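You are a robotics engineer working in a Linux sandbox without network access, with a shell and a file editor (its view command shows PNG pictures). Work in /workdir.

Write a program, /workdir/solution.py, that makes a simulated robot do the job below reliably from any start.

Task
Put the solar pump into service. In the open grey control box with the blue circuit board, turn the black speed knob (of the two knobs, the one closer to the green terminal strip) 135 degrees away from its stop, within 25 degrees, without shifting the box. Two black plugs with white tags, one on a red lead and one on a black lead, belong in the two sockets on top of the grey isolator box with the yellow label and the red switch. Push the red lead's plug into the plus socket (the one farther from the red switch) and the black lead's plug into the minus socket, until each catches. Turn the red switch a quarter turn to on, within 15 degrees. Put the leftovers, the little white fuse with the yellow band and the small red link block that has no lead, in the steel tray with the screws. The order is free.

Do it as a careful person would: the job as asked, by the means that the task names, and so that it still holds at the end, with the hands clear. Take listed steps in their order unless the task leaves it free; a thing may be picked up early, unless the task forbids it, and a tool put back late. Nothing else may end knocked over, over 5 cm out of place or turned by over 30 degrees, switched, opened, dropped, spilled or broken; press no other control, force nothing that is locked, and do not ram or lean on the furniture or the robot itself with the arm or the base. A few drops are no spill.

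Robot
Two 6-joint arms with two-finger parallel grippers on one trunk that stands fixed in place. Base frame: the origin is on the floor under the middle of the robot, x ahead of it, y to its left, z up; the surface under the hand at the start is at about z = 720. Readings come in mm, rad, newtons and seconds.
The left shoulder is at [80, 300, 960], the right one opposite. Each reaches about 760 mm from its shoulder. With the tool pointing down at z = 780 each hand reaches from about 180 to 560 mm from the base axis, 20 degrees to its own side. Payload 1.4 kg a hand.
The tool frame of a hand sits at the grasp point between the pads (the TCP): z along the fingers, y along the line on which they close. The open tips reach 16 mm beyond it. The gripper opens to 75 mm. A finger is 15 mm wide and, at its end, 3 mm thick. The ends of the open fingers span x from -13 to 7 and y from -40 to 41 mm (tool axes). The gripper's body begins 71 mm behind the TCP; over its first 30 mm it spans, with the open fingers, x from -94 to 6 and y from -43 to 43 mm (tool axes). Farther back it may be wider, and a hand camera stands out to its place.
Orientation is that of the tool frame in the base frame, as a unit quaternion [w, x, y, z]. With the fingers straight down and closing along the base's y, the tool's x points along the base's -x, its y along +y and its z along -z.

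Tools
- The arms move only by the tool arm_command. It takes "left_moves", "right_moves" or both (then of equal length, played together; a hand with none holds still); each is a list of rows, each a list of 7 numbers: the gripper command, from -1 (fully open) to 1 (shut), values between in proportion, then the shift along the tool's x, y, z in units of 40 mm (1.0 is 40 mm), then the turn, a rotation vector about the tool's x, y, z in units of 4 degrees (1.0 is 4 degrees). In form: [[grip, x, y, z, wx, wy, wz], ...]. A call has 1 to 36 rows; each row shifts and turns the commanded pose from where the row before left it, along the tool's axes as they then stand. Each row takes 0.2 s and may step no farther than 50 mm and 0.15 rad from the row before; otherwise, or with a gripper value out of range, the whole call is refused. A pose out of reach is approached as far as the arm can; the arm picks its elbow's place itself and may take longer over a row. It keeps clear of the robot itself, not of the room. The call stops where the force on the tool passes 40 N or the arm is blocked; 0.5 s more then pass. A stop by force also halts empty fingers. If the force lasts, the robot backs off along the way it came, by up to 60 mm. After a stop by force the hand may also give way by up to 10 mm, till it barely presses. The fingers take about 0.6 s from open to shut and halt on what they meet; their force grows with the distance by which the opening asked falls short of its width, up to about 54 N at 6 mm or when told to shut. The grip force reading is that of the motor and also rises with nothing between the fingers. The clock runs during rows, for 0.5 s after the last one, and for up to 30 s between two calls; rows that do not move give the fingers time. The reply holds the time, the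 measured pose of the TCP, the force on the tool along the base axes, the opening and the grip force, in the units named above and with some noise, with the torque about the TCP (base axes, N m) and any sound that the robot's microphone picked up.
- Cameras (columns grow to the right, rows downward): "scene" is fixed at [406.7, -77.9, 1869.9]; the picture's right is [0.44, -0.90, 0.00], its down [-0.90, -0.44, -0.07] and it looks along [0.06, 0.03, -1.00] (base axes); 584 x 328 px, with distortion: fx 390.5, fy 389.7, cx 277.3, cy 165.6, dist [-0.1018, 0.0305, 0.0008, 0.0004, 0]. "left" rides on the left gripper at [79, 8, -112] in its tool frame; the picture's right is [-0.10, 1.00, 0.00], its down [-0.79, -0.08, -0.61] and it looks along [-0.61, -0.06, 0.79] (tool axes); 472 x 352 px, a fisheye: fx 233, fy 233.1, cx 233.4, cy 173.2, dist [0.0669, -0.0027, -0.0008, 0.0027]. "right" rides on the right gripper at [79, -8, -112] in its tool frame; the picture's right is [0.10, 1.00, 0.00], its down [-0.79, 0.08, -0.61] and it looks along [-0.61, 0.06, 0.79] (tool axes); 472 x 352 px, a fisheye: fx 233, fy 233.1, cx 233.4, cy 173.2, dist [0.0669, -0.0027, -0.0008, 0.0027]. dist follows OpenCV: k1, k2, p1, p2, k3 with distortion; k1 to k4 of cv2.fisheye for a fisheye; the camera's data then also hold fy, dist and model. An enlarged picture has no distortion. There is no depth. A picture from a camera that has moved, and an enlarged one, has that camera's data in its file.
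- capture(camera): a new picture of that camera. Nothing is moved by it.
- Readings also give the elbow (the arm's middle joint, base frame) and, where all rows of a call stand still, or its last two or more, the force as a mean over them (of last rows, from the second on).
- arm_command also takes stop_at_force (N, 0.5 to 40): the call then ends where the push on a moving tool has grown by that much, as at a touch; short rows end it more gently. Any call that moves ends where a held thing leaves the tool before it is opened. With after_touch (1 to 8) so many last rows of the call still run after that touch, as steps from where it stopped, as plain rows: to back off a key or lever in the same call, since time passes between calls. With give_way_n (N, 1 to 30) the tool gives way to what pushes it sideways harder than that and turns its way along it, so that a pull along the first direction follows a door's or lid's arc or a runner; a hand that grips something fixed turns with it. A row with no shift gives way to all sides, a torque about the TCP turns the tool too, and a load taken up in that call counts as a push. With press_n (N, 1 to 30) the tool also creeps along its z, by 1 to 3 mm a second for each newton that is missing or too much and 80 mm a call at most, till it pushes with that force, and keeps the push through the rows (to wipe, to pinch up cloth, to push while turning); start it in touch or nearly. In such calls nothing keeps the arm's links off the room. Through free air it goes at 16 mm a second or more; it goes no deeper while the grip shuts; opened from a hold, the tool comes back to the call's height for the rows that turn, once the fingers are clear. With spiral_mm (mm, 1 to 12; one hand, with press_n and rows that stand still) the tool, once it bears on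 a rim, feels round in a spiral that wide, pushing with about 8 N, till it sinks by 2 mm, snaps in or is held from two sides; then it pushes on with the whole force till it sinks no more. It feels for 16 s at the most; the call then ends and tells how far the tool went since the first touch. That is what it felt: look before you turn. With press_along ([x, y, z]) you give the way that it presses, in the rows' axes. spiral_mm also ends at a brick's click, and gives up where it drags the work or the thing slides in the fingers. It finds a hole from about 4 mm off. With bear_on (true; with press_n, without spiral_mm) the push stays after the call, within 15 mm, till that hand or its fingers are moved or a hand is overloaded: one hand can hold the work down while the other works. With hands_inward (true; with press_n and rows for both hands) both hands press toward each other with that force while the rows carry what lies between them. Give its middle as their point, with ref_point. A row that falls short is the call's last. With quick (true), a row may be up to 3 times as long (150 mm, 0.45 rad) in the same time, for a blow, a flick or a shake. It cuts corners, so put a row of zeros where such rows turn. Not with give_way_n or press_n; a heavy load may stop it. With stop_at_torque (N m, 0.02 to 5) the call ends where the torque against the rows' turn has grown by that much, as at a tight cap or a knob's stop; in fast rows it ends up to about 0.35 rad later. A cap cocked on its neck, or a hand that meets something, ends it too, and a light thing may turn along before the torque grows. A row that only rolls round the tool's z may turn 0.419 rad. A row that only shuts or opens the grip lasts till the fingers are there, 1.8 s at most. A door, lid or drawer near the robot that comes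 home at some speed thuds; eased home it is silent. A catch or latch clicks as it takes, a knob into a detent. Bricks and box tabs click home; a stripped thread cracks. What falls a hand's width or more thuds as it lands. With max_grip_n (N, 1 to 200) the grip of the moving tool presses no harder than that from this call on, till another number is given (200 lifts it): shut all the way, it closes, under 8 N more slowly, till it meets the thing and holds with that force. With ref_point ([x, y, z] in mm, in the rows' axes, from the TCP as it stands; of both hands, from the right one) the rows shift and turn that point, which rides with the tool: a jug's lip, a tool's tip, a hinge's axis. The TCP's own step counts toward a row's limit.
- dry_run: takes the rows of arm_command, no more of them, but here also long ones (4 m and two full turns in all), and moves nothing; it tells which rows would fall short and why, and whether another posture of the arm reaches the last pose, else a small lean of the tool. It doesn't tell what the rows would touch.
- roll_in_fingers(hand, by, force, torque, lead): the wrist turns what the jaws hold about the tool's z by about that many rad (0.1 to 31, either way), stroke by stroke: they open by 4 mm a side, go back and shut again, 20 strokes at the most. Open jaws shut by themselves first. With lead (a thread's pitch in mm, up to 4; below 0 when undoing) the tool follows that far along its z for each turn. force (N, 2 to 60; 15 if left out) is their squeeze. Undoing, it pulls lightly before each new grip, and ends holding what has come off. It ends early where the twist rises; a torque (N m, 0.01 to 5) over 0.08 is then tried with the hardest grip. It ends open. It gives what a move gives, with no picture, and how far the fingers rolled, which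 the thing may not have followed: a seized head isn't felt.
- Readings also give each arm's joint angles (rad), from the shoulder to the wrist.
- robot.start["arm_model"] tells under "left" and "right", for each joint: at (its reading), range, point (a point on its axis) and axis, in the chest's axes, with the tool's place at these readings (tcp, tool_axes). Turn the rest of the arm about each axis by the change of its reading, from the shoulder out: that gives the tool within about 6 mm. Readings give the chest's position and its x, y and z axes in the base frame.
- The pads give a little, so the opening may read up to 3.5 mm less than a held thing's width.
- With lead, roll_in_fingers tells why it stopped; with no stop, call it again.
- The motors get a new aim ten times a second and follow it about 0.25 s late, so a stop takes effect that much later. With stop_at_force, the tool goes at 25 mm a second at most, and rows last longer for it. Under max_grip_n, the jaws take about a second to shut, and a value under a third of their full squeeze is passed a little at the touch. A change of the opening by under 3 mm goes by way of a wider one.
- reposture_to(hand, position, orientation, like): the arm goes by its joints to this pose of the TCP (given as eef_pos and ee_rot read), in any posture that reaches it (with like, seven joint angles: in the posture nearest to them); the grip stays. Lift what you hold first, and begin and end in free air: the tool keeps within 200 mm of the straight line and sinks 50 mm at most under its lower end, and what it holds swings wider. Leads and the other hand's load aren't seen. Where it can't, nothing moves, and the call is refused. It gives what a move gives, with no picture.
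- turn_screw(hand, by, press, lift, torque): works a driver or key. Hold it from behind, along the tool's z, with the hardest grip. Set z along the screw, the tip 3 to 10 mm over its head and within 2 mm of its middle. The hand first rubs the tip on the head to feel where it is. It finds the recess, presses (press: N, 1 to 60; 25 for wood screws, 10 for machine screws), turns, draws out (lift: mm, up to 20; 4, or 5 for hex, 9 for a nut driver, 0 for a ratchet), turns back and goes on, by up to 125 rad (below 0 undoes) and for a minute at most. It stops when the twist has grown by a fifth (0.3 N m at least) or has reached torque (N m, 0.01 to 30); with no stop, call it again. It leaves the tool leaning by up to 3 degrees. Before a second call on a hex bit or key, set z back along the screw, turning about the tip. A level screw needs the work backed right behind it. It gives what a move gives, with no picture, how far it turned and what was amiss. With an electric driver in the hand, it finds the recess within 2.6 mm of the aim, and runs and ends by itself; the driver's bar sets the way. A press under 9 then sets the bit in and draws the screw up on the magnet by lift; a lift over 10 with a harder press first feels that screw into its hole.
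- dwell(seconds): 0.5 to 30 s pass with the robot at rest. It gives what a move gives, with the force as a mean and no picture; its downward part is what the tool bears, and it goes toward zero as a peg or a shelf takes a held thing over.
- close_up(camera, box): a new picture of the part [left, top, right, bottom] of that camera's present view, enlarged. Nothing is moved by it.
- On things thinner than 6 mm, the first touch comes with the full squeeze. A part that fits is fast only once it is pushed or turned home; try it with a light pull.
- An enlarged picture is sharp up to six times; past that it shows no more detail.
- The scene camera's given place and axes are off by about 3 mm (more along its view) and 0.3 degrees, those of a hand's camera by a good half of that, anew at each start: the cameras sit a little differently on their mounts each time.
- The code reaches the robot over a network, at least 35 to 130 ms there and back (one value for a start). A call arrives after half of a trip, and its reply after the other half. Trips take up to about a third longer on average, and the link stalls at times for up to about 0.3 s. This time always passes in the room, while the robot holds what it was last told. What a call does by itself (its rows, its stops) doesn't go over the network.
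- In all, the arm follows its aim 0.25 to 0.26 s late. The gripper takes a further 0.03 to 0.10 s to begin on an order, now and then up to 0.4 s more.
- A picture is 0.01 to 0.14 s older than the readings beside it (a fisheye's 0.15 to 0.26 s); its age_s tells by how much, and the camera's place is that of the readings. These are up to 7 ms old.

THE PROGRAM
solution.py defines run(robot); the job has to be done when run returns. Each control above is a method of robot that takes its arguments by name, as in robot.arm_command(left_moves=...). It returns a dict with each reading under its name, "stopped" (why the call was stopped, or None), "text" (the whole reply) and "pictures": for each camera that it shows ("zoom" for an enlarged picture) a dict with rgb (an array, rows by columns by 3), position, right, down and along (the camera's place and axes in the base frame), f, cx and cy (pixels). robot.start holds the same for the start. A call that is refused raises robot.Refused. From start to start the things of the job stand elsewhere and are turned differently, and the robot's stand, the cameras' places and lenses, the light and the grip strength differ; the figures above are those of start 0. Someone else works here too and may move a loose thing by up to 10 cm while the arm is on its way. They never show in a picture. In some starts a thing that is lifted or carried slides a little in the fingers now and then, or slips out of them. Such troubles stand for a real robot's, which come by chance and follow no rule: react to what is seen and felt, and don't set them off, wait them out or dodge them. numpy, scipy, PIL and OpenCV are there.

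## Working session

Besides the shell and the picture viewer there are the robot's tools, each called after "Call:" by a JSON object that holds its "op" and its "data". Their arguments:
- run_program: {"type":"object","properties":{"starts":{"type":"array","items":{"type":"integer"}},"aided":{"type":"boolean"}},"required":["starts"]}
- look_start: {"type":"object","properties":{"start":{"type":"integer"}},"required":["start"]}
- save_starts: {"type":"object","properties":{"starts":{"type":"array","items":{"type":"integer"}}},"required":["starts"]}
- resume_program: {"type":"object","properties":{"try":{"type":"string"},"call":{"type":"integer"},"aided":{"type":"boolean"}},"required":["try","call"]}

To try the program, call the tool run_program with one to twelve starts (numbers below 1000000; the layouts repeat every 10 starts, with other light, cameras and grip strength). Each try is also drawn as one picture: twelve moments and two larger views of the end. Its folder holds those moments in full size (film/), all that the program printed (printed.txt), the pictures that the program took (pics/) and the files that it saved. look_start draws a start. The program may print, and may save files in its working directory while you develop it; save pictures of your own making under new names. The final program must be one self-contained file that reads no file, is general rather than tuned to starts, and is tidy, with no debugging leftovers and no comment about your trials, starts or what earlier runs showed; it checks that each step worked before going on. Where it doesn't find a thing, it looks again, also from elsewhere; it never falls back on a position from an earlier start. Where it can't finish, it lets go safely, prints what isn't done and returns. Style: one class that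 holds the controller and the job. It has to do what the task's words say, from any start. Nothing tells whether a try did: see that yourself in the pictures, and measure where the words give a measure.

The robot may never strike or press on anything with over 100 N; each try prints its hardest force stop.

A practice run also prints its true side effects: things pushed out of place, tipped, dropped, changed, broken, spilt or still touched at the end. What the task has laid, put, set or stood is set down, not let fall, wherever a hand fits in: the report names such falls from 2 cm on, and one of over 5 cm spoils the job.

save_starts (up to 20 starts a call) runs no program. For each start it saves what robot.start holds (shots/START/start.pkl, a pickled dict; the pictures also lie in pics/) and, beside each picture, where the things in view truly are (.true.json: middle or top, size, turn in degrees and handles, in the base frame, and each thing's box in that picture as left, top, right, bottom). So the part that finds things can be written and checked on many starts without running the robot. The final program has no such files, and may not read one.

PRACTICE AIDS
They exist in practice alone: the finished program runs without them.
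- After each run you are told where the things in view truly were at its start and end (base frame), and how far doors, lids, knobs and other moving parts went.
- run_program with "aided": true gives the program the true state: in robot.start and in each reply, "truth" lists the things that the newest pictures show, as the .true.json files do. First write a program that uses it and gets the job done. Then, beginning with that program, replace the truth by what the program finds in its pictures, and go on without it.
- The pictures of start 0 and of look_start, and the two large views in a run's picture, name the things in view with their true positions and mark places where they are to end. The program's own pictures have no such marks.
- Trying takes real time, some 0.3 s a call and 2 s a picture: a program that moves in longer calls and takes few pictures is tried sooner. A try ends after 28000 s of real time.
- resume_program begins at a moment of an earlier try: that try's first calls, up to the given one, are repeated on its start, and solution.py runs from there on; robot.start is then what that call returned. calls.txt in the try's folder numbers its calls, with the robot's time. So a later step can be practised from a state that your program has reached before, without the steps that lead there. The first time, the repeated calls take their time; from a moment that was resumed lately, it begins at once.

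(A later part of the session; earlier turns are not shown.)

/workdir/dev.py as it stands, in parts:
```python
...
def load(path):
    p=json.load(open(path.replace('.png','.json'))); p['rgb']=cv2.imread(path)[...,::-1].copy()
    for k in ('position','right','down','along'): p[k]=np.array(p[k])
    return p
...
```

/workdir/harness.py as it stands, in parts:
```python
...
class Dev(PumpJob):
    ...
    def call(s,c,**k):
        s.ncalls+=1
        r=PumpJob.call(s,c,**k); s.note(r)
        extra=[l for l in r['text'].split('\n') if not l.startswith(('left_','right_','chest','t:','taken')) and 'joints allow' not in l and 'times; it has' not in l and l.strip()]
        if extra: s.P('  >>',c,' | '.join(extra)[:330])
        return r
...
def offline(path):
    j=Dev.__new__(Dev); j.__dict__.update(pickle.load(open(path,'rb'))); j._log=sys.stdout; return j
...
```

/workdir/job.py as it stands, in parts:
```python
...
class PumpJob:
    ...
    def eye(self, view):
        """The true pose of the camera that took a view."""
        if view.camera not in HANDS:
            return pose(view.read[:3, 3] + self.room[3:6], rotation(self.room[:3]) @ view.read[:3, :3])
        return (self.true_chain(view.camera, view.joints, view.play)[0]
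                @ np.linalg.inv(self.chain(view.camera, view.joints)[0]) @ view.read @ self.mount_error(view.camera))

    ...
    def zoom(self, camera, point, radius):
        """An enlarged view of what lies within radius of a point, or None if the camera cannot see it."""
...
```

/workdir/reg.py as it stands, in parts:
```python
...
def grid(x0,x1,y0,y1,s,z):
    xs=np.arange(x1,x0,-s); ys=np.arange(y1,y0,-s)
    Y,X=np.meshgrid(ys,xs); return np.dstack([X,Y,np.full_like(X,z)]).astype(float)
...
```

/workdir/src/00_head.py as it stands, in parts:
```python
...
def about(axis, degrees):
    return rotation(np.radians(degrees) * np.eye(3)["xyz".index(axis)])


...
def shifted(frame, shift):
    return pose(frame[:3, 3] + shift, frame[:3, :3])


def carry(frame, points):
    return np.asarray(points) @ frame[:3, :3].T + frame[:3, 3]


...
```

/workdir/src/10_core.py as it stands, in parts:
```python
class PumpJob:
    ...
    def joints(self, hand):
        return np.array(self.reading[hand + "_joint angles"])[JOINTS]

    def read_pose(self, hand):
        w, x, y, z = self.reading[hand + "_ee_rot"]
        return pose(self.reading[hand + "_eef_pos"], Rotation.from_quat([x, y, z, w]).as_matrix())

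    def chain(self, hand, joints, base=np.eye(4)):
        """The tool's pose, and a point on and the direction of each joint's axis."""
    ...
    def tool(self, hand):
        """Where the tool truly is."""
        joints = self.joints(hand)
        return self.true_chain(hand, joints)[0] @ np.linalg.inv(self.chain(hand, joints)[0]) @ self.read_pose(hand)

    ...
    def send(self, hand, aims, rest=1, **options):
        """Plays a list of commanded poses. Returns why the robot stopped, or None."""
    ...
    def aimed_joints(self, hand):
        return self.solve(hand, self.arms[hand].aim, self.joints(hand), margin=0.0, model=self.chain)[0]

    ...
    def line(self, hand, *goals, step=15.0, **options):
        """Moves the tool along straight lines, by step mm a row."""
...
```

```bash
cd /workdir && cat src/20_cam.py && cat harness.py && cat solution.py && cat build.sh && cat mont.py
```

```text
    # ---------------------------------------------------------------- cameras

    @staticmethod
    def lens_pose(picture):
        axes = np.transpose([picture["right"], picture["down"], picture["along"]])
        return pose(picture["position"], Rotation.from_matrix(axes).as_matrix())

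    def make_view(self, camera, picture):
        return Record(camera=camera, picture=picture, read=self.lens_pose(picture), play=np.zeros(6), marks=None,
                      joints=self.joints(camera) if camera in HANDS else None)

    def mount_error(self, hand):
        errors = self.arms[hand].errors
        return pose(errors[21:24], rotation(errors[18:21]))

    def eye(self, view):
        """The true pose of the camera that took a view."""
        if view.camera not in HANDS:
            return pose(view.read[:3, 3] + self.room[3:6], rotation(self.room[:3]) @ view.read[:3, :3])
        return (self.true_chain(view.camera, view.joints, view.play)[0]
                @ np.linalg.inv(self.chain(view.camera, view.joints)[0]) @ view.read @ self.mount_error(view.camera))

    def eye_in_tool(self, hand):
        return self.arms[hand].mount @ self.mount_error(hand)

    @staticmethod
    def pixels(picture, local):
        """Where points, given in the camera's axes, show in its picture."""
        x, y, z = local[..., 0], local[..., 1], local[..., 2]
        if picture.get("model") == "fisheye":
            radius = np.hypot(x, y) + 1e-9
            angle = np.arctan2(radius, z)
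            scale = angle * np.polyval(np.r_[picture["dist"][::-1], 1], angle ** 2) / radius
            x, y = x * scale, y * scale
        else:
            x, y = x / np.maximum(z, 1e-3), y / np.maximum(z, 1e-3)
            if "dist" in picture:
                k1, k2, p1, p2, k3 = picture["dist"]
                square = np.minimum(x * x + y * y, 4.0)
                scale = np.polyval([k3, k2, k1, 1], square)
                x, y = (x * scale + 2 * p1 * x * y + p2 * (square + 2 * x * x),
                        y * scale + 2 * p2 * x * y + p1 * (square + 2 * y * y))
        return np.stack([picture["f"] * x + picture["cx"], picture.get("fy", picture["f"]) * y + picture["cy"]], -1)

    def capture(self, camera):
        return self.make_view(camera, self.call("capture", camera=camera)["pictures"][camera])

    def zoom(self, camera, point, radius):
        """An enlarged view of what lies within radius of a point, or None if the camera cannot see it."""
        lens = self.lenses[camera]
        eye = self.tool(camera) @ self.eye_in_tool(camera) if camera in HANDS else self.eye(self.make_view(camera, lens))
        local = carry(np.linalg.inv(eye), point)
        middle, half = self.pixels(lens, local), max(12.0, radius * lens["f"] / np.linalg.norm(local))
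        size = lens["rgb"].shape[1::-1]
        low, high = np.clip(middle - half, 0, size).astype(int), np.clip(middle + half, 0, size).astype(int)
        if local[2] <= 0 or (high - low).min() < 0.7 * half:
            return None
        reply = self.call("close_up", camera=camera, box=[*low.tolist(), *high.tolist()])
        return self.make_view(camera, reply["pictures"]["zoom"])

    def sample(self, view, points, eye=None):
        """The colours that a view shows at an array of points, and where it shows them past the fingers."""
        local = carry(np.linalg.inv(self.eye(view) if eye is None else eye), points)
        spots = self.pixels(view.picture, local).astype(np.float32)
        rgb = view.picture["rgb"]
        valid = (spots > 1).all(-1) & (spots < np.array(rgb.shape[1::-1]) - 2).all(-1) & (local[..., 2] > 0)
        if view.camera in HANDS and eye is None:
            mount = self.eye_in_tool(view.camera)
            rays = local @ mount[:3, :3].T
            hits = mount[:3, 3] + rays * ((7 - mount[0, 3]) / np.minimum(rays[..., 0], -1e-6))[..., None]
            depth, across = FINGER_TIP + 6 - hits[..., 2], np.abs(hits[..., 1])
            valid &= ~((depth > 0) & (across < 46 + 0.6 * depth) & ((across > 30) | (depth > 60)))
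            valid &= local[..., 2] > 0.5 * np.linalg.norm(local, axis=-1)
        return cv2.remap(rgb, spots, None, cv2.INTER_LINEAR, borderMode=cv2.BORDER_REPLICATE), valid

    def top_view(self, view, height, scale, middle=None, radius=None):
        """A view redrawn on the level plane at height: columns along x, rows along y, scale mm a pixel."""
        if middle is None:
            x0, x1, y0, y1 = BENCH_AREA
            coarse = np.stack([*np.meshgrid(np.arange(x0, x1, 10.0), np.arange(y0, y1, 10.0))], -1)
            coarse = np.dstack([coarse, np.full(coarse.shape[:2], height)])
            seen = self.sample(view, coarse)[1] & self.near(view, coarse)
            if seen.sum() < 20:
                return None
            (x0, y0), (x1, y1) = coarse[seen].min(0)[:2] - 10, coarse[seen].max(0)[:2] + 10
        else:
            (x0, y0), (x1, y1) = middle[:2] - radius, middle[:2] + radius
        x, y = np.meshgrid(np.arange(x0, x1, scale), np.arange(y0, y1, scale))
        points = np.dstack([x, y, np.full(x.shape, height)])
        rgb, valid = self.sample(view, points)
        return Record(rgb=rgb, valid=valid & self.near(view, points), origin=points[0, 0], scale=scale,
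                      eye=self.eye(view)[:3, 3], log=np.log(rgb.astype(np.float32) + 12))

    def near(self, view, points):
        return (np.linalg.norm(points - view.read[:3, 3], axis=-1) < 480) | (view.camera not in HANDS)

    @staticmethod
    def spot(top, column, row):
        return top.origin + top.scale * np.stack([column, row, 0 * np.asarray(row)], -1)

    # ---------------------------------------------------------------- self-calibration

    def remember(self, view):
        """Keeps a view and pairs its landmarks with those of the views kept before."""
        top = view and self.top_view(view, self.bench + 15, 1.0)
        if not top:
            return
        grey = top.log.mean(2)
        grey = np.clip(128 + 110 * (grey - local_mean(grey, top.valid, 15)) * top.valid, 0, 255).astype(np.uint8)
        sift = cv2.SIFT_create(contrastThreshold=0.015, edgeThreshold=6, enable_precise_upscale=True)
        found = sift.detect(grey, cv2.erode(top.valid.astype(np.uint8), np.ones((11, 11), np.uint8)))
        found = sorted({key.pt: key for key in found if 2.2 < key.size < 16}.values(), key=lambda key: -key.response)
        found = [cv2.KeyPoint(*key.pt, key.size, 0, key.response, key.octave) for key in found[:900]]
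        rays, places, looks = np.zeros((0, 3)), np.zeros((0, 3)), np.zeros((0, 128))
        if found:
            found, looks = sift.compute(grey, found)
            places = self.spot(top, *np.array([key.pt for key in found]).T)
            rays = unit(places - top.eye) @ self.eye(view)[:3, :3]
            looks = np.sqrt(looks / (looks.sum(1, keepdims=True) + 1e-6))
        view.marks = Record(places=places, rays=rays, looks=looks)
        for index, other in enumerate(self.views):
            if np.linalg.norm(other.read[:3, 3] - view.read[:3, 3]) > 25:
                theirs, ours = self.pair_up(other.marks, view.marks)
                ends = np.tile([index, len(self.views)], (len(ours), 1))
                self.pairs = np.vstack([self.pairs, np.hstack([ends, other.marks.rays[theirs], rays[ours]])])
        self.views.append(view)

    @staticmethod
    def pair_up(first, second):
        if min(len(first.rays), len(second.rays)) < 5:
            return [], []
        likeness = first.looks @ second.looks.T
        likeness[np.linalg.norm(first.places[:, None] - second.places, axis=2) > 100] = 0
        rows, best = np.arange(len(likeness)), likeness.argmax(1)
        score, mutual = likeness[rows, best], likeness.argmax(0)[best] == rows
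        likeness[rows, best] = 0
        good = np.flatnonzero(mutual & (score > 0.9) & (1 - score < 0.55 * (1 - likeness.max(1))))
        if len(good) < 4:
            return [], []
        good = good[np.argsort(first.places[good, 1])]
        cells = np.unique(np.round(first.places[good, :2] / 14), axis=0, return_index=True)[1]
        good = good[np.sort(cells)][::len(cells) // 40 + 1]
        return good, best[good]

    def misfits(self, first, second):
        """For each pair of rays, given as origins and directions: how far they pass each other and how
        far over the bench they meet, both in pixels, and that height in mm."""
        (origin_a, ray_a), (origin_b, ray_b) = first, second
        normal = np.cross(ray_a, ray_b)
        sine = np.linalg.norm(normal, axis=1) + 1e-9
        base = origin_b - origin_a
        reach_a = np.sum(np.cross(base, ray_b) * normal, 1) / sine ** 2
        reach_b = np.sum(np.cross(base, ray_a) * normal, 1) / sine ** 2
        height = (origin_a[:, 2] + reach_a * ray_a[:, 2] + origin_b[:, 2] + reach_b * ray_b[:, 2]) / 2 - self.bench
        pixel = np.hypot(np.clip(reach_a, 150, 300), np.clip(reach_b, 150, 300)) / 233
        return np.stack([np.sum(base * normal, 1) / sine / pixel, height * sine / pixel, height], 1)

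    def view_slopes(self, index, eye, count):
        """How a view's turn and shift change with each of the unknowns."""
        view, slopes = self.views[index], np.zeros((6, count))
        if view.camera not in HANDS:
            slopes[:, :6] = np.eye(6)
            return slopes
        _, points, axes = self.true_chain(view.camera, view.joints, view.play)
        joints = np.vstack([axes.T, np.cross(axes, eye[:3, 3] - points).T])
        base = np.eye(6)
        base[3:, :3] = np.cross(np.eye(3), eye[:3, 3] - points[0]).T
        first = len(ROOM_SPREAD) + len(ARM_SPREAD) * HANDS.index(view.camera)
        slopes[:, first:first + len(ARM_SPREAD)] = np.hstack(
            [joints, joints * self.weight_torques(view.camera, view.joints), base, np.kron(np.eye(2), eye[:3, :3])])
        first = count - 6 * (len(self.views) - index)
        slopes[:, first:first + 6] = joints
        return slopes

    def adjust(self, widths=(1.0, 0.6, 0.4, 0.4)):
        """Fits the errors of arms and cameras so that paired rays meet. Returns the good pairs per camera."""
        unknowns = [self.room, *(self.arms[hand].errors for hand in HANDS), *(view.play for view in self.views)]
        spread = np.r_[ROOM_SPREAD, ARM_SPREAD, ARM_SPREAD, np.tile(PLAY_SPREAD, len(self.views))]
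        ends, count = self.pairs[:, :2].astype(int).T, len(self.pairs)
        for width in widths:
            eyes = np.array([self.eye(view) for view in self.views])
            rays = [(eyes[end, :3, 3], np.einsum("nij,nj->ni", eyes[end, :3, :3], self.pairs[:, 2 + 3 * k:5 + 3 * k]))
                    for k, end in enumerate(ends)]
            misfit = self.misfits(*rays)
            changes = []
            for k, (origin, ray) in enumerate(rays):
                nudged = [(origin, ray + 1e-6 * np.cross(axis, ray)) for axis in np.eye(3)]
                nudged += [(origin + 1e-6 * axis, ray) for axis in np.eye(3)]
                changes += [(self.misfits(*((one, rays[1]), (rays[0], one))[k]) - misfit) / 1e-6 for one in nudged]
            changes = np.stack(changes, -1)
            columns = (6 * ends.T[:, :, None] + np.arange(6)).ravel()
            chain = sparse.csr_matrix(np.vstack([self.view_slopes(i, eye, len(spread)) for i, eye in enumerate(eyes)]))
            weight = width ** 2 / (width ** 2 + misfit[:, 0] ** 2) ** 2
            on_bench = np.maximum(0, 1 - (misfit[:, 2] / (2 + 4 * width)) ** 2) ** 2 * (width < 2)
            normal, pull = np.diag(spread ** -2), np.concatenate(unknowns) / spread ** 2
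            for k, share in enumerate((weight, 0.3 * weight * on_bench)):
                slopes = sparse.csr_matrix((changes[:, k].ravel(), (np.repeat(np.arange(count), 12), columns)),
                                           (count, 6 * len(eyes))) @ chain
                if k:
                    rise = -changes[:, 1, 5] - changes[:, 1, 11]
                    slopes += sparse.csr_matrix((rise, (np.arange(count), np.full(count, 6))), slopes.shape)
                normal += (slopes.T @ sparse.diags(share) @ slopes).toarray()
                pull += slopes.T @ (share * misfit[:, k])
            steps = np.split(np.linalg.solve(normal, pull), np.cumsum([len(part) for part in unknowns]))
            for part, step in zip(unknowns, steps):
                part -= step
        self.dbg = (misfit, np.linalg.inv(normal))
        cameras = np.array([view.camera for view in self.views])[ends[:, np.abs(misfit[:, 0]) < 0.5]]
        return {camera: int((cameras == camera).any(0).sum()) for camera in self.lenses}

    def scene_views(self):
        """Enlarged views of the whole bench from the scene camera."""
        views = (self.zoom("scene", np.array([x, y, self.bench]), 125)
                 for x in (260, 470, 680) for y in (-350, -115, 115, 350))
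        return [view for view in views if view]

    def sweep(self, hand):
        """Views of the arm's half of the bench, from postures that differ in every joint."""
        views = []
        self.open_to(hand, FULL_OPENING)
        for x, y, height, swing, tilt, roll in (
                (270, 330, 190, 0, 0, 0), (400, 320, 200, 25, 15, -50), (520, 300, 230, 0, 20, 0),
                (560, 230, 230, -15, 42, 20), (500, 200, 200, 30, 30, 55), (480, 80, 220, -25, 30, -40),
                (420, 60, 170, 10, 10, 70), (330, 20, 190, 0, -10, -10), (260, 130, 170, -30, 10, -80),
                (380, 200, 160, 0, 35, 0)):
            spot = np.array([x, y * SIDE[hand], self.bench + height])
            axes = pointing(self.outward(hand, spot) + swing * SIDE[hand], tilt, roll * SIDE[hand])
            self.swing(hand, pose(spot, axes))
            views.append(self.capture(hand))
        self.park(hand)
        return views

    def calibrate(self):
        for hand in HANDS:
            self.park(hand)
        for view in self.scene_views() + self.sweep("left") + self.sweep("right"):
            self.remember(view)
        return self.adjust((20, 12, 8, 5, 3, 2.2, 1.5, 1.2, 1.0, 0.8, 0.6, 0.5, 0.4, 0.4))

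import sys, os, pickle, time, traceback, glob
sys.path.insert(0,'/workdir')
import numpy as np, cv2
import job
from job import *
np.set_printoptions(precision=1,suppress=True,linewidth=200)
class Dev(PumpJob):
    def __init__(s,robot,state=None):
        s._log=open('log.txt','w'); s.ncalls=0; s.truth={}
        if state:
            s.__dict__.update(pickle.load(open(state,'rb'))); s.robot=robot
        else:
            PumpJob.__init__(s,robot); s.note(robot.start)
    def note(s,r):
        for t in r.get('truth') or []: s.truth[t['name']]=t
    def P(s,*a): print(s.ncalls,*a,file=s._log,flush=True)
    def call(s,c,**k):
        s.ncalls+=1
        r=PumpJob.call(s,c,**k); s.note(r)
        extra=[l for l in r['text'].split('\n') if not l.startswith(('left_','right_','chest','t:','taken')) and 'joints allow' not in l and 'times; it has' not in l and l.strip()]
        if extra: s.P('  >>',c,' | '.join(extra)[:330])
        return r
    def make_view(s,c,p):
        v=PumpJob.make_view(s,c,p); v.call=s.ncalls; v.truth=dict(s.truth); s.__dict__.setdefault('allviews',[]).append(v); return v
    def save(s,name):
        pickle.dump({k:v for k,v in s.__dict__.items() if k not in('robot','_log','dbg')},open(name+'.pkl','wb')); s.P('saved',name)
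    def T(s,n): return np.array(s.truth[n]['centre'],float)
    def show(s,h,tag=''):
        T=s.tool(h); s.P(tag,h,T[:3,3],'z',np.round(T[:3,2],3).tolist(),'F',s.reading[h+'_force'],'w',s.opening(h))
def offline(path):
    j=Dev.__new__(Dev); j.__dict__.update(pickle.load(open(path,'rb'))); j._log=sys.stdout; return j
def last(n=1): return sorted(glob.glob('/workdir/runs/*'))[-n]
def vray(j,v,uv):
    p=v.picture; E=j.eye(v); d=E[:3,:3]@[(uv[0]-p['cx'])/p['f'],(uv[1]-p['cy'])/p['f'],1]; return E[:3,3],unit(d)
def vtri(j,obs):
    A=np.zeros((3,3));b=np.zeros(3);R=[vray(j,v,uv) for v,uv in obs]
    for o,d in R: M=np.eye(3)-np.outer(d,d);A+=M;b+=M@o
    X=np.linalg.solve(A,b); return X,max(np.linalg.norm(np.cross(X-o,d)) for o,d in R).round(1)
def draw_top(t,step=10):
    im=t.rgb[...,::-1].copy(); im[~t.valid]//=3
    for k in (0,1):
        for c in np.arange(np.ceil(t.origin[k]/step)*step,t.origin[k]+t.scale*im.shape[1-k],step):
            u=int(round((c-t.origin[k])/t.scale))
            cv2.line(im,*(((u,0),(u,6)) if k==0 else ((0,u),(6,u))),(0,255,255))
            if c%(2*step)==0: cv2.putText(im,str(int(c)),(u-12,18) if k==0 else (8,u+4),0,0.35,(0,255,255))
    return im
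def logsettle(s,h,g,tol=0.8,tries=6):
    np.set_printoptions(precision=2)
    for i in range(tries):
        q=s.joints(h); l0=s.aimed_joints(h)-q; need=s.solve(h,g@np.linalg.inv(s.tool(h))@s.true_chain(h,q)[0],q)[0]-q
        d=PumpJob.settle(s,h,g,tol,1); q1=s.joints(h)
        s.P('  lead',np.degrees(l0),'need',np.degrees(need),'aim',np.degrees(s.aimed_joints(h)-q),'moved',np.degrees(q1-q),round(d,1))
        if d<tol: break
    np.set_printoptions(precision=1); return d
import sys; sys.path.insert(0,'/workdir')
from harness import *
def run(robot):
    j=Dev(robot,'/workdir/runs/008_start1/hover.pkl'); h='right'
    def tr(n,c='right'):
        j.capture(c); t=j.truth[n]; j.P(n,t['centre'],t.get('yaw'),t.get('tilt'),t.get('now'))
    th=68; local=np.array([-1,0,10.]); ax=np.array([np.sin(np.radians(th)),0,np.cos(np.radians(th))]); tl=local+32*ax
    sock=np.array([682.9,-150.9,793]); R=pointing(j.outward(h,sock),th)
    I=lambda up: pose(sock+up*UP-R@tl,R)
    j.line(h,I(4),step=4); logsettle(j,h,I(4)); j.zoom(h,sock+4*UP,25); tr('plus array plug'); j.show(h)
    j.send(h,[],rest=10,press_n=15,spiral_mm=5,press_along=ax.tolist()); j.P(j.reading['text'].split('\n')[-6:]); j.show(h); tr('plus array plug'); j.zoom(h,sock+4*UP,25)
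    j.send(h,[],rest=15,press_n=30,press_along=ax.tolist()); j.show(h); tr('plus array plug'); j.zoom(h,sock+4*UP,25)
    T=j.tool(h)
    for up in (5,10):
        j.line(h,shifted(T,up*UP),step=4); j.show(h,'pull')
    j.line(h,T); j.open_to(h,32); j.line(h,shifted(T,-50*T[:3,2])); tr('plus array plug'); j.zoom(h,sock+30*UP,60); j.zoom('scene',sock,200)
    j.save('in')
    piv=np.array([709.8,-278.7,801.]); j.open_to(h,30)
    def S(roll,az=10,tilt=43):
        R=pointing(az,tilt,roll); return pose(piv-R@[0,0,8],R)
    j.travel(h,shifted(S(0,0),-70*S(0)[:3,2]),150); j.line(h,shifted(S(0,0),-25*S(0)[:3,2])); j.line(h,S(0,0)); logsettle(j,h,S(0,0))
    j.zoom(h,piv,40); j.P(j.close(h,40))
    for r in range(10,110,10):
        j.P(j.reaches(h,S(-r,r/10),margin=.03)); j.line(h,S(-r,r/10)); j.capture(h); j.show(h,f"r={r} {j.truth['isolator switch']['now']} {j.reading['right_wrist_torque']} {np.round(gap(j.tool(h),S(-r,r/10)),1)}")
        if j.truth['isolator switch']['now']>85: break
    j.zoom(h,piv,40); j.open_to(h,40); T=j.tool(h); j.line(h,shifted(T,-60*T[:3,2]+20*UP)); tr('isolator switch')
#!/bin/bash
cd /workdir; cat src/*.py > job.py; python3 -c "import job"
import sys, cv2, numpy as np
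def mont(ims, cols, out, h=None):
    ims=[cv2.imread(i) if isinstance(i,str) else i for i in ims]
    ims=[cv2.cvtColor(i,cv2.COLOR_GRAY2BGR) if i.ndim==2 else i for i in ims]
    if h: ims=[cv2.resize(i,(int(i.shape[1]*h/i.shape[0]),h),interpolation=cv2.INTER_AREA if h<i.shape[0] else cv2.INTER_CUBIC) for i in ims]
    H=max(i.shape[0] for i in ims); W=max(i.shape[1] for i in ims)
    rows=(len(ims)+cols-1)//cols
    o=np.zeros((rows*H,cols*W,3),np.uint8)
    for k,i in enumerate(ims):
        o[k//cols*H:k//cols*H+i.shape[0],k%cols*W:k%cols*W+i.shape[1]]=i
    cv2.imwrite(out,o)
if __name__=='__main__':
    mont(sys.argv[4:],int(sys.argv[2]),sys.argv[1],int(sys.argv[3]) or None)
```

View /workdir/start0/pics/000_scene.png

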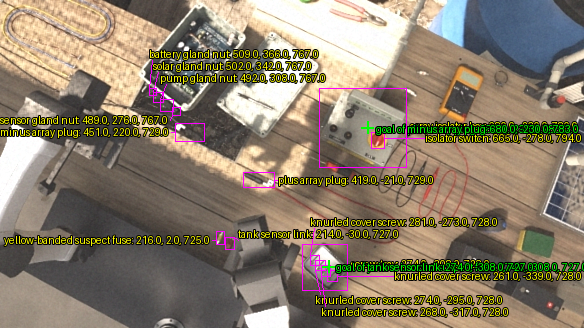

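```bash
cd /workdir && cat runs/009_start1/log.txt | cut -c1-260 | head -70; ls runs/009_start1 runs/009_start1/pics runs/009_start1/film; python3 -c "
import json;d=json.load(open('shots/0/pics/000_scene.true.json'));
for t in (d if isinstance(d,list) else d.get('things',d)): print(t)" | cut -c1-330
```

```text
239   lead [-0.09  0.55 -0.37 -0.83  0.24 -0.05] need [ 0.07  0.02  0.02 -0.46 -0.06  0.09] aim [ 0.19  0.57 -0.34 -1.29 -0.24  0.26] moved [ 0.11  0.    0.   -0.46 -0.52  0.  ] 1.3
240   lead [ 0.08  0.57 -0.34 -0.83  0.27  0.26] need [-0.01 -0.07  0.09 -0.02  0.42  0.13] aim [ 0.06 -0.44  0.36 -0.85  0.69  0.39] moved [0.11 0.   0.11 0.   0.52 0.11] 0.9
241   lead [-0.05 -0.44  0.24 -0.85  0.18  0.27] need [-0.07 -0.03  0.    0.03  0.05  0.05] aim [-0.19 -0.47  0.24 -0.82  0.23  0.32] moved [-0.23  0.    0.11  0.    0.    0.  ] 0.9
242   lead [ 0.04 -0.47  0.13 -0.82  0.23  0.32] need [ 0.02 -0.02 -0.09  0.06 -0.1  -0.06] aim [ 0.06 -0.5  -0.36  0.29 -0.28  0.26] moved [ 0.23  0.   -0.11  0.4   0.    0.17] 2.7
243   lead [-0.17 -0.5  -0.24 -0.11 -0.28  0.09] need [-0.07 -0.06 -0.07 -0.32 -0.07 -0.2 ] aim [-0.23 -0.56 -0.32 -0.55 -0.35 -0.37] moved [-0.11  0.    0.    0.   -0.23 -0.29] 2.6
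244   lead [-0.12 -0.56 -0.32 -0.55 -0.12 -0.08] need [-0.01 -0.05  0.07 -0.59  0.18  0.1 ] aim [-0.13 -0.61  0.34 -1.15  0.36  0.27] moved [ 0.    0.    0.17 -0.23  0.29  0.17] 2.7
246 plus array plug [685.0, -148.0, 841.0] 108.0 1 None
246  right [ 672.1 -154.1  829.8] z [0.9, 0.213, -0.38] F [1.7, 0.2, -0.8] w 15.7
247   >> arm_command the right tool went since the first touch: [1.3, -0.3, -0.1]
247 ['right_joint angles: [0.222, 1.094, 0.0, 1.478, -0.768, 1.55, -0.051]', 'right_elbow: [308.0, -244.0, 1081.2]', "right joints allow a turn about the tool's z of: [2.094, -1.92]", 'the right tool went since the first touch: [1.3, -0.3, -0.1]', 'chest posit
247  right [ 695.5 -150.7  810.3] z [0.949, 0.225, -0.219] F [-1.0, 0.5, 5.8] w 15.7
248 plus array plug [707.0, -144.0, 825.0] 108.0 9 None
250  right [ 722.1 -145.2  804.5] z [0.969, 0.23, -0.094] F [-17.1, -2.5, 28.5] w 15.7
251 plus array plug [732.0, -138.0, 825.0] 108.0 17 None
253 pull right [ 722.2 -145.1  805. ] z [0.968, 0.232, -0.093] F [-12.6, -1.5, 24.8] w 15.7
254 pull right [ 722.5 -145.1  805.4] z [0.968, 0.232, -0.093] F [-8.6, -1.4, 18.7] w 15.7
257   >> arm_command stops so far: 1 | stopped in row 5 (right hand): the arm was blocked (hand on something outside); the commanded pose is now the measured one
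258 plus array plug [756.0, -95.0, 756.0] 30.0 55 None
260 saved in
261   >> arm_command stops so far: 1
262   >> arm_command stops so far: 1
263   >> arm_command stops so far: 1
264   >> arm_command stops so far: 1
265   >> arm_command stops so far: 1
266   >> arm_command stops so far: 1
267   >> arm_command stops so far: 1
267   lead [ 0.3  -2.77  6.38 -4.5  -0.07  0.74] need [ 0.07 -3.56  7.23 -5.04 -0.37  0.5 ] aim [ 0.37 -6.33 13.61 -9.54 -0.55  1.24] moved [ 0.   -3.72  8.25 -6.19 -0.11  0.46] 3.3
268   >> arm_command stops so far: 1
268   lead [ 0.37 -2.61  5.36 -3.35 -0.44  0.78] need [ 0.09  0.38 -1.57  1.42 -0.24 -0.12] aim [ 0.45  0.76 -1.84  1.64 -0.67 -0.29] moved [ 0.11  3.38 -7.68  5.67 -0.11 -0.29] 2.9
269   >> arm_command stops so far: 1
269   lead [ 0.34 -2.62  5.84 -4.03 -0.56 -0.01] need [ 0.03 -2.99  6.01 -4.24 -0.1   0.24] aim [ 0.37 -5.61 11.85 -8.27 -0.66  0.41] moved [ 0.   -2.86  6.59 -4.87  0.    0.  ] 3.0
270   >> arm_command stops so far: 1
270   lead [ 0.37 -2.75  5.26 -3.4  -0.66  0.41] need [-0.   -0.13 -0.39  0.48 -0.23  0.27] aim [ 0.37 -2.88 -0.65  0.71 -0.89  0.68] moved [ 0.23  1.38 -7.79  5.79 -0.17  0.11] 21.8
271   >> arm_command stops so far: 2, the hardest at 40 N | stopped in row 2 (right hand): the force on the tool passed its limit at 40 N (the readings are from after the stop); the commanded pose is now the measured one
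271   lead [ 0.14 -4.25  7.14 -5.08 -0.72  0.57] need [-0.2  -1.43  7.24 -5.07  0.14  0.2 ] aim [-0.28 -1.91  7.76 -5.11  0.15  0.17] moved [-0.23 -2.06  8.19 -5.39  0.17  0.17] 1.9
272   >> arm_command stops so far: 2, the hardest at 40 N
272   lead [-0.05  0.16 -0.43  0.28 -0.02 -0.  ] need [ 0.04  0.36 -0.33 -0.16 -0.08  0.01] aim [-0.01  0.73 -0.76 -0.39 -0.26  0.01] moved [ 0.    0.46 -1.38  0.    0.    0.  ] 6.2
274   >> arm_command stops so far: 2, the hardest at 40 N
274 9.9
274 True
275   >> arm_command stops so far: 2, the hardest at 40 N
276 r=10 5.7 [0.58, 0.18, -0.22] [7.  3.9] right [ 707.6 -276.   812.4] z [0.693, 0.028, -0.72] F [7.8, -0.3, -0.6] w 10.4
276 True
277   >> arm_command stops so far: 2, the hardest at 40 N
278 r=20 15.1 [0.67, -0.1, -0.14] [7.5 3.4] right [ 707.4 -275.4  812.8] z [0.692, 0.049, -0.72] F [4.9, -1.9, 1.2] w 11.7
278 True
279   >> arm_command stops so far: 2, the hardest at 40 N
280 r=30 24.0 [0.56, 0.01, -0.09] [8.4 3.2] right [ 707.3 -274.5  813.4] z [0.694, 0.061, -0.717] F [-0.2, -0.7, 0.2] w 13.0
280 True
281   >> arm_command stops so far: 2, the hardest at 40 N
282 r=40 33.5 [0.56, 0.19, -0.09] [9.5 3.2] right [ 707.1 -273.5  814. ] z [0.69, 0.078, -0.72] F [5.3, 0.4, 1.5] w 13.8
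282 True
283   >> arm_command stops so far: 2, the hardest at 40 N
284 r=50 44.2 [0.46, 0.24, -0.05] [9.8 2.9] right [ 706.1 -272.8  814.1] z [0.687, 0.09, -0.722] F [6.2, 1.5, 0.7] w 14.2
284 True
285   >> arm_command stops so far: 2, the hardest at 40 N
286 r=60 56.1 [0.38, 0.36, -0.09] [10.4  2.4] right [ 704.8 -272.2  814.4] z [0.682, 0.1, -0.724] F [6.1, 0.9, 1.2] w 14.7
286 True
287   >> arm_command stops so far: 2, the hardest at 40 N
288 r=70 68.6 [0.36, 0.15, -0.05] [9.2 2.4] right [ 703.8 -273.8  814.1] z [0.675, 0.109, -0.73] F [2.6, 0.8, 1.2] w 14.9
288 True
289   >> arm_command stops so far: 2, the hardest at 40 N
290 r=80 84.3 [0.21, 0.19, 0.02] [9.5 1.8] right [ 702.  -273.4  813.8] z [0.664, 0.117, -0.739] F [3.9, 1.5, 2.8] w 14.9
290 True
291   >> arm_command heard: click | stops so far: 2, the hardest at 40 N
292 r=90 90.0 [0.52, 0.24, -0.62] [9.4 4.8] right [ 701.3 -273.4  813.3] z [0.669, 0.121, -0.733] F [-1.4, 2.0, 2.4] w 15.2
294   >> arm_command stops so far: 2, the hardest at 40 N
295   >> arm_command stops so far: 2, the hardest at 40 N
296 isolator switch [716.0, -279.0, 794.0] None None 90.0
runs/009_start1:
calls.txt
film
film.png
in.pkl
log.txt
pics
printed.txt
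solution.py

runs/009_start1/film:
00_150s.png
01_158s.png
02_177s.png
03_187s.png
04_210s.png
05_222s.png
06_247s.png
07_264s.png
08_295s.png
09_318s.png
10_353s.png
11_366s.png

runs/009_start1/pics:
272_zoom.json
272_zoom.png
280_zoom.json
280_zoom.png
281_right.json
281_right.png
285_right.json
285_right.png
286_zoom.json
286_zoom.png
288_right.json
288_right.png
289_zoom.json
289_zoom.png
295_right.json
295_right.png
296_zoom.json
296_zoom.png
297_zoom.json
297_zoom.png
311_zoom.json
311_zoom.png
314_right.json
314_right.png
316_right.json
316_right.png
318_right.json
318_right.png
321_right.json
321_right.png
323_right.json
323_right.png
325_right.json
325_right.png
327_right.json
327_right.png
329_right.json
329_right.png
331_right.json
331_right.png
332_zoom.json
332_zoom.png
335_right.json
335_right.png
{'name': 'speed knob', 'centre': [592.0, 239.0, 773.0], 'handles': [[592.0, 239.0, 776.0]], 'moves': 'turns', 'axis': [0.0, 0.0, -1.0], 'pivot': [592.0, 239.0, 753.0], 'now': 0.0, 'shut_open': [0.0, 270.0]}
{'name': 'plus array plug', 'centre': [419.0, -21.0, 729.0], 'size': [26.0, 17.0, 90.0], 'yaw': 0.0, 'tilt': 90, 'foot_top_z': [719.0, 738.0], 'box': [243, 172, 274, 187]}
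{'name': 'array isolator box', 'centre': [680.0, -230.0, 780.0], 'size': [224.0, 150.0, 120.0], 'yaw': -90.0, 'tilt': 0, 'foot_top_z': [720.0, 840.0], 'box': [319, 88, 406, 167]}
{'name': 'minus array plug', 'centre': [451.0, 220.0, 729.0], 'size': [26.0, 17.0, 90.0], 'yaw': 171.0, 'tilt': 90, 'foot_top_z': [719.0, 738.0], 'box': [175, 123, 204, 141]}
{'name': 'isolator switch', 'centre': [665.0, -278.0, 794.0], 'handles': [[666.0, -278.0, 802.0]], 'moves': 'turns', 'axis': [0.0, 0.0, 1.0], 'pivot': [666.0, -278.0, 784.0], 'now': 0.0, 'shut_open': [0.0, 90.0], 'box': [371, 132, 384, 148]}
{'name': 'yellow-banded suspect fuse', 'centre': [216.0, 2.0, 725.0], 'size': [38.0, 10.0, 10.0], 'yaw': -177.0, 'tilt': 0, 'foot_top_z': [720.0, 730.0], 'box': [216, 231, 224, 244]}
{'name': 'screw tray', 'centre': [274.0, -308.0, 728.0], 'size': [90.0, 110.0, 16.0], 'yaw': 163.0, 'tilt': 0, 'foot_top_z': [720.0, 736.0], 'box': [302, 244, 347, 290]}
{'name': 'tank sensor link', 'centre': [214.0, -30.0, 727.0], 'size': [16.0, 13.0, 32.0], 'yaw': -90.0, 'tilt': 90, 'foot_top_z': [720.0, 733.0], 'box': [225, 237, 234, 249]}
{'name': 'sensor gland nut', 'centre': [489.0, 276.0, 767.0], 'handles': [[491.0, 276.0, 767.0]], 'moves': 'turns', 'axis': [0.98, -0.21, 0.0], 'pivot': [505.0, 273.0, 767.0], 'now': 0.0, 'shut_open': [0.0, 180.0], 'box': [172, 107, 180, 115]}
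{'name': 'pump gland nut', 'centre': [492.0, 308.0, 767.0], 'handles': [[495.0, 307.0, 767.0]], 'moves': 'turns', 'axis': [0.98, -0.21, 0.0], 'pivot': [512.0, 303.0, 767.0], 'now': 0.0, 'shut_open': [0.0, 180.0], 'box': [160, 99, 173, 111]}
{'name': 'solar gland nut', 'centre': [502.0, 342.0, 767.0], 'handles': [[504.0, 342.0, 767.0]], 'moves': 'turns', 'axis': [0.98, -0.21, 0.0], 'pivot': [519.0, 338.0, 767.0], 'now': 0.0, 'shut_open': [0.0, 180.0], 'box': [153, 92, 163, 102]}
{'name': 'battery gland nut', 'centre': [509.0, 366.0, 767.0], 'handles': [[511.0, 365.0, 767.0]], 'moves': 'turns', 'axis': [0.98, -0.21, 0.0], 'pivot': [524.0, 363.0, 767.0], 'now': 0.0, 'shut_open': [0.0, 180.0], 'box': [149, 88, 156, 95]}
{'name': 'knurled cover screw', 'centre': [281.0, -273.0, 728.0], 'size': [11.0, 11.0, 35.0], 'yaw': -148.0, 'tilt': 82, 'foot_top_z': [720.0, 737.0], 'box': [310, 255, 319, 265]}
{'name': 'knurled cover screw', 'centre': [274.0, -295.0, 728.0], 'size': [11.0, 11.0, 35.0], 'yaw': -148.0, 'tilt': 82, 'foot_top_z': [720.0, 737.0], 'box': [315, 260, 325, 270]}
{'name': 'knurled cover screw', 'centre': [268.0, -317.0, 728.0], 'size': [11.0, 11.0, 35.0], 'yaw': -148.0, 'tilt': 82, 'foot_top_z': [720.0, 737.0], 'box': [321, 265, 330, 276]}
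{'name': 'knurled cover screw', 'centre': [261.0, -339.0, 728.0], 'size': [11.0, 11.0, 35.0], 'yaw': -148.0, 'tilt': 82, 'foot_top_z': [720.0, 737.0], 'box': [327, 270, 337, 281]}
```

```bash
cd /workdir && sed -i "s/and 'times; it has' not in l and l.strip()\]/and 'times; it has' not in l and l.strip() and (r['stopped'] or 'stops so far' not in l)]/" harness.py && cat > solution.py <<'EOF'
import sys; sys.path.insert(0,'/workdir')
from harness import *
def run(robot):
    j=Dev(robot,'/workdir/runs/008_start1/hover.pkl'); h='right'; arm=j.arms[h]
    rec=[]
    def R(tag): rec.append(dict(tag=tag,aim=arm.aim.copy(),qa=j.aimed_joints(h),q=j.joints(h),T=j.read_pose(h),F=j.reading[h+'_force'],M=j.reading[h+'_wrist_torque'],t=j.reading['t']))
    T0=j.tool(h)
    j.line(h,shifted(T0,[-10,0,45])); R('up')
    qa=j.aimed_joints(h); q=j.joints(h)
    s=np.array([1,1,-1,1,1,1.])
    seq=list(np.arange(0,1.35,.1))+list(np.arange(1.2,-1.35,-.1))+list(np.arange(-1.2,0.85,.1))
    for a in seq:
        j.send(h,[j.chain(h,q+np.radians(a)*s)[0]]); R('ramp')
    for i in range(3):
        j.call('dwell',seconds=3); R('dwell')
    # degauss trials
    rng=np.random.default_rng(0)
    for i in range(10):
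        c=q+np.radians(rng.uniform(-.4,.4,6))
        amps=np.linspace(1.5,0.4,16)*(-1)**np.arange(16)
        aims=[]
        for a in amps: aims+= [j.chain(h,c+a*np.radians([0.2,0.62,0.45,0.6,0.3,0.28])*s)[0]]*2
        j.send(h,aims+[j.chain(h,c)[0]]); R('deg')
    # press on lid
    j.line(h,shifted(T0,[-10,0,45])); j.line(h,shifted(T0,[12,-23,20])); j.line(h,shifted(T0,[12,-23,-22]),step=4); R('pre')
    A=arm.aim.copy()
    for d in (3,6,9,12,15,18):
        j.send(h,[shifted(A,[-0.8*d,-.2*d,-d])],rest=3); R('press')
    for d in ([0,10,0],[0,-10,0],[0,0,0]):
        j.send(h,[shifted(A,np.array([-0.8*18,-.2*18,-18])+d)],rest=3); R('press')
    for ax in 'xyz':
        for a in (3,-3):
            B=shifted(A,np.array([-0.8*18,-.2*18,-18])); B[:3,:3]=about(ax,a)@B[:3,:3]
            j.send(h,[B],rest=3); R('press')
    j.zoom(h,carry(j.tool(h),[20,0,20]),40)
    j.send(h,[A]); j.line(h,shifted(T0,[-10,0,45]))
    pickle.dump(rec,open('rec.pkl','wb'))
EOF
```

```text
(no output)
```

Call:
{"op": "resume_program", "data": {"try": "runs/008_start1", "call": 237, "aided": true}}

```text
start 1: the program ran to its end; ended at 461 s after 96 calls; force stops 0; side effects: plug plus is still touched; picture: runs/010_start1/film.png
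truly, at the start (base frame, mm): plus array plug middle [469.0, -21.0, 729.0], turned 0.0 degrees; array isolator box middle [730.0, -230.0, 780.0], turned -90.0 degrees; minus array plug middle [501.0, 220.0, 729.0], turned 171.0 degrees; isolator switch middle [715.0, -278.0, 794.0], turned to 0.0 degrees (shut 0.0, open 90.0); yellow-banded suspect fuse middle [410.0, -25.0, 725.0], turned -167.0 degrees; screw tray middle [222.0, -135.0, 728.0], turned -124.0 degrees; tank sensor link middle [264.0, -30.0, 727.0], turned -90.0 degrees; knurled cover screw middle [229.0, -144.0, 728.0], turned -76.0 degrees; knurled cover screw middle [210.0, -131.0, 728.0], turned -76.0 degrees; knurled cover screw middle [248.0, -157.0, 728.0], turned -76.0 degrees; knurled cover screw middle [190.0, -118.0, 728.0], turned -76.0 degrees; black array lead middle [467.0, 582.0, 723.0]; battery gland nut middle [559.0, 366.0, 767.0], turned to 0.0 degrees (shut 0.0, open 180.0); solar gland nut middle [552.0, 342.0, 767.0], turned to 0.0 degrees (shut 0.0, open 180.0); pump gland nut middle [542.0, 308.0, 767.0], turned to 0.0 degrees (shut 0.0, open 180.0); sensor gland nut middle [539.0, 276.0, 767.0], turned to 0.0 degrees (shut 0.0, open 180.0)
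truly, at the end (base frame, mm): speed knob middle [642.0, 239.0, 773.0], turned to 109.9 degrees (shut 0.0, open 270.0); plus array plug middle [673.0, -149.0, 883.0], turned 108.0 degrees; array isolator box middle [730.0, -230.0, 780.0], turned -90.0 degrees; minus array plug middle [501.0, 220.0, 729.0], turned 171.0 degrees; isolator switch middle [715.0, -278.0, 794.0], turned to 0.9 degrees (shut 0.0, open 90.0); screw tray middle [222.0, -135.0, 728.0], turned -124.0 degrees; tank sensor link middle [264.0, -30.0, 727.0], turned -90.0 degrees; fuse carrier middle [748.0, -175.0, 799.0], turned -90.0 degrees; red array lead middle [629.0, -276.0, 794.0]; terminal screwdriver middle [596.0, -187.0, 732.0], turned 3.0 degrees; ballpoint pen middle [671.0, 88.0, 733.0], turned -88.0 degrees; black test lead middle [705.0, -397.0, 727.0]; control box cover middle [734.0, 78.0, 731.0], turned -101.0 degrees; black test probe middle [692.0, -449.0, 726.0], turned -88.0 degrees; red test probe middle [692.0, -492.0, 726.0], turned -90.0 degrees; timer knob middle [674.0, 233.0, 773.0], turned to 0.0 degrees (shut 0.0, open 270.0)
truly, parts that move: isolator switch turns from 0 (shut) to 90 (open) degrees: 0 at the start, 0 to 0.9 on the way, 0.9 at the end; battery gland nut turns from 0 (shut) to 180 (open) degrees: 0 at the start, 0 to 0 on the way, 0 at the end; solar gland nut turns from 0 (shut) to 180 (open) degrees: 0 at the start, 0 to 0 on the way, 0 at the end; pump gland nut turns from 0 (shut) to 180 (open) degrees: 0 at the start, 0 to 0 on the way, 0 at the end; sensor gland nut turns from 0 (shut) to 180 (open) degrees: 0 at the start, 0 to 0 on the way, 0 at the end; speed knob turns from 0 (shut) to 270 (open) degrees: 109.9 at the start, 109.9 to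 109.9 on the way, 109.9 at the end; timer knob turns from 0 (shut) to 270 (open) degrees: 0 at the start, 0 to 0 on the way, 0 at the end
```

```bash
cd /workdir && cat > an3.py <<'EOF'
from harness import *
j=offline('runs/008_start1/hover.pkl'); h='right'
rec=pickle.load(open('runs/010_start1/rec.pkl','rb'))
np.set_printoptions(precision=2,linewidth=200)
q0=rec[0]['q']
def fine(r):
    q=r['q'].copy()
    for _ in range(2):
        T,p,a=j.chain(h,q); Jp=np.cross(a,T[:3,3]-p).T
        A=np.vstack([Jp/0.03,np.eye(6)/0.0003]); b=np.r_[(r['T'][:3,3]-T[:3,3])/0.03,(r['q']-q)/0.0003]
        q+=np.linalg.lstsq(A,b,rcond=None)[0]
    return q
print('model miss',[ (j.chain(h,r['q'])[0][:3,3]-r['T'][:3,3]) for r in rec[:50:10]])
import matplotlib; matplotlib.use('Agg'); import matplotlib.pyplot as plt
f,ax=plt.subplots(2,3,figsize=(12,7))
rr=[r for r in rec if r['tag'] in('ramp','dwell')]
for i in range(6):
    a=ax.flat[i]; a.plot([np.degrees(r['qa'][i]-q0[i]) for r in rr],[np.degrees(r['q'][i]-q0[i]) for r in rr],'.-'); a.grid(); a.plot([-1.3,1.3],[-1.3,1.3],'k:')
plt.tight_layout(); plt.savefig('v/a.png',dpi=70)
for r in rec:
    T,p,a=j.chain(h,r['q']); J=np.vstack([np.cross(a,T[:3,3]-p).T/1000,a.T]); tau=J.T@np.r_[r['F'],r['M']]
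    if r['tag']!='ramp': print(r['tag'],np.degrees(r['qa']-r['q']),tau,r['T'][:3,3],r['F'])
EOF
python3 an3.py
```

```text
model miss [array([-0.04,  0.14,  0.39]), array([-0.02, -0.14, -0.23]), array([-0.17,  0.52,  0.11]), array([ 0.01, -0.13, -0.49]), array([ 0.49, -0.73,  0.36])]Traceback (most recent call last):
  File "/workdir/an3.py", line 14, in <module>
    import matplotlib; matplotlib.use('Agg'); import matplotlib.pyplot as plt
    ^^^^^^^^^^^^^^^^^
ModuleNotFoundError: No module named 'matplotlib'
```

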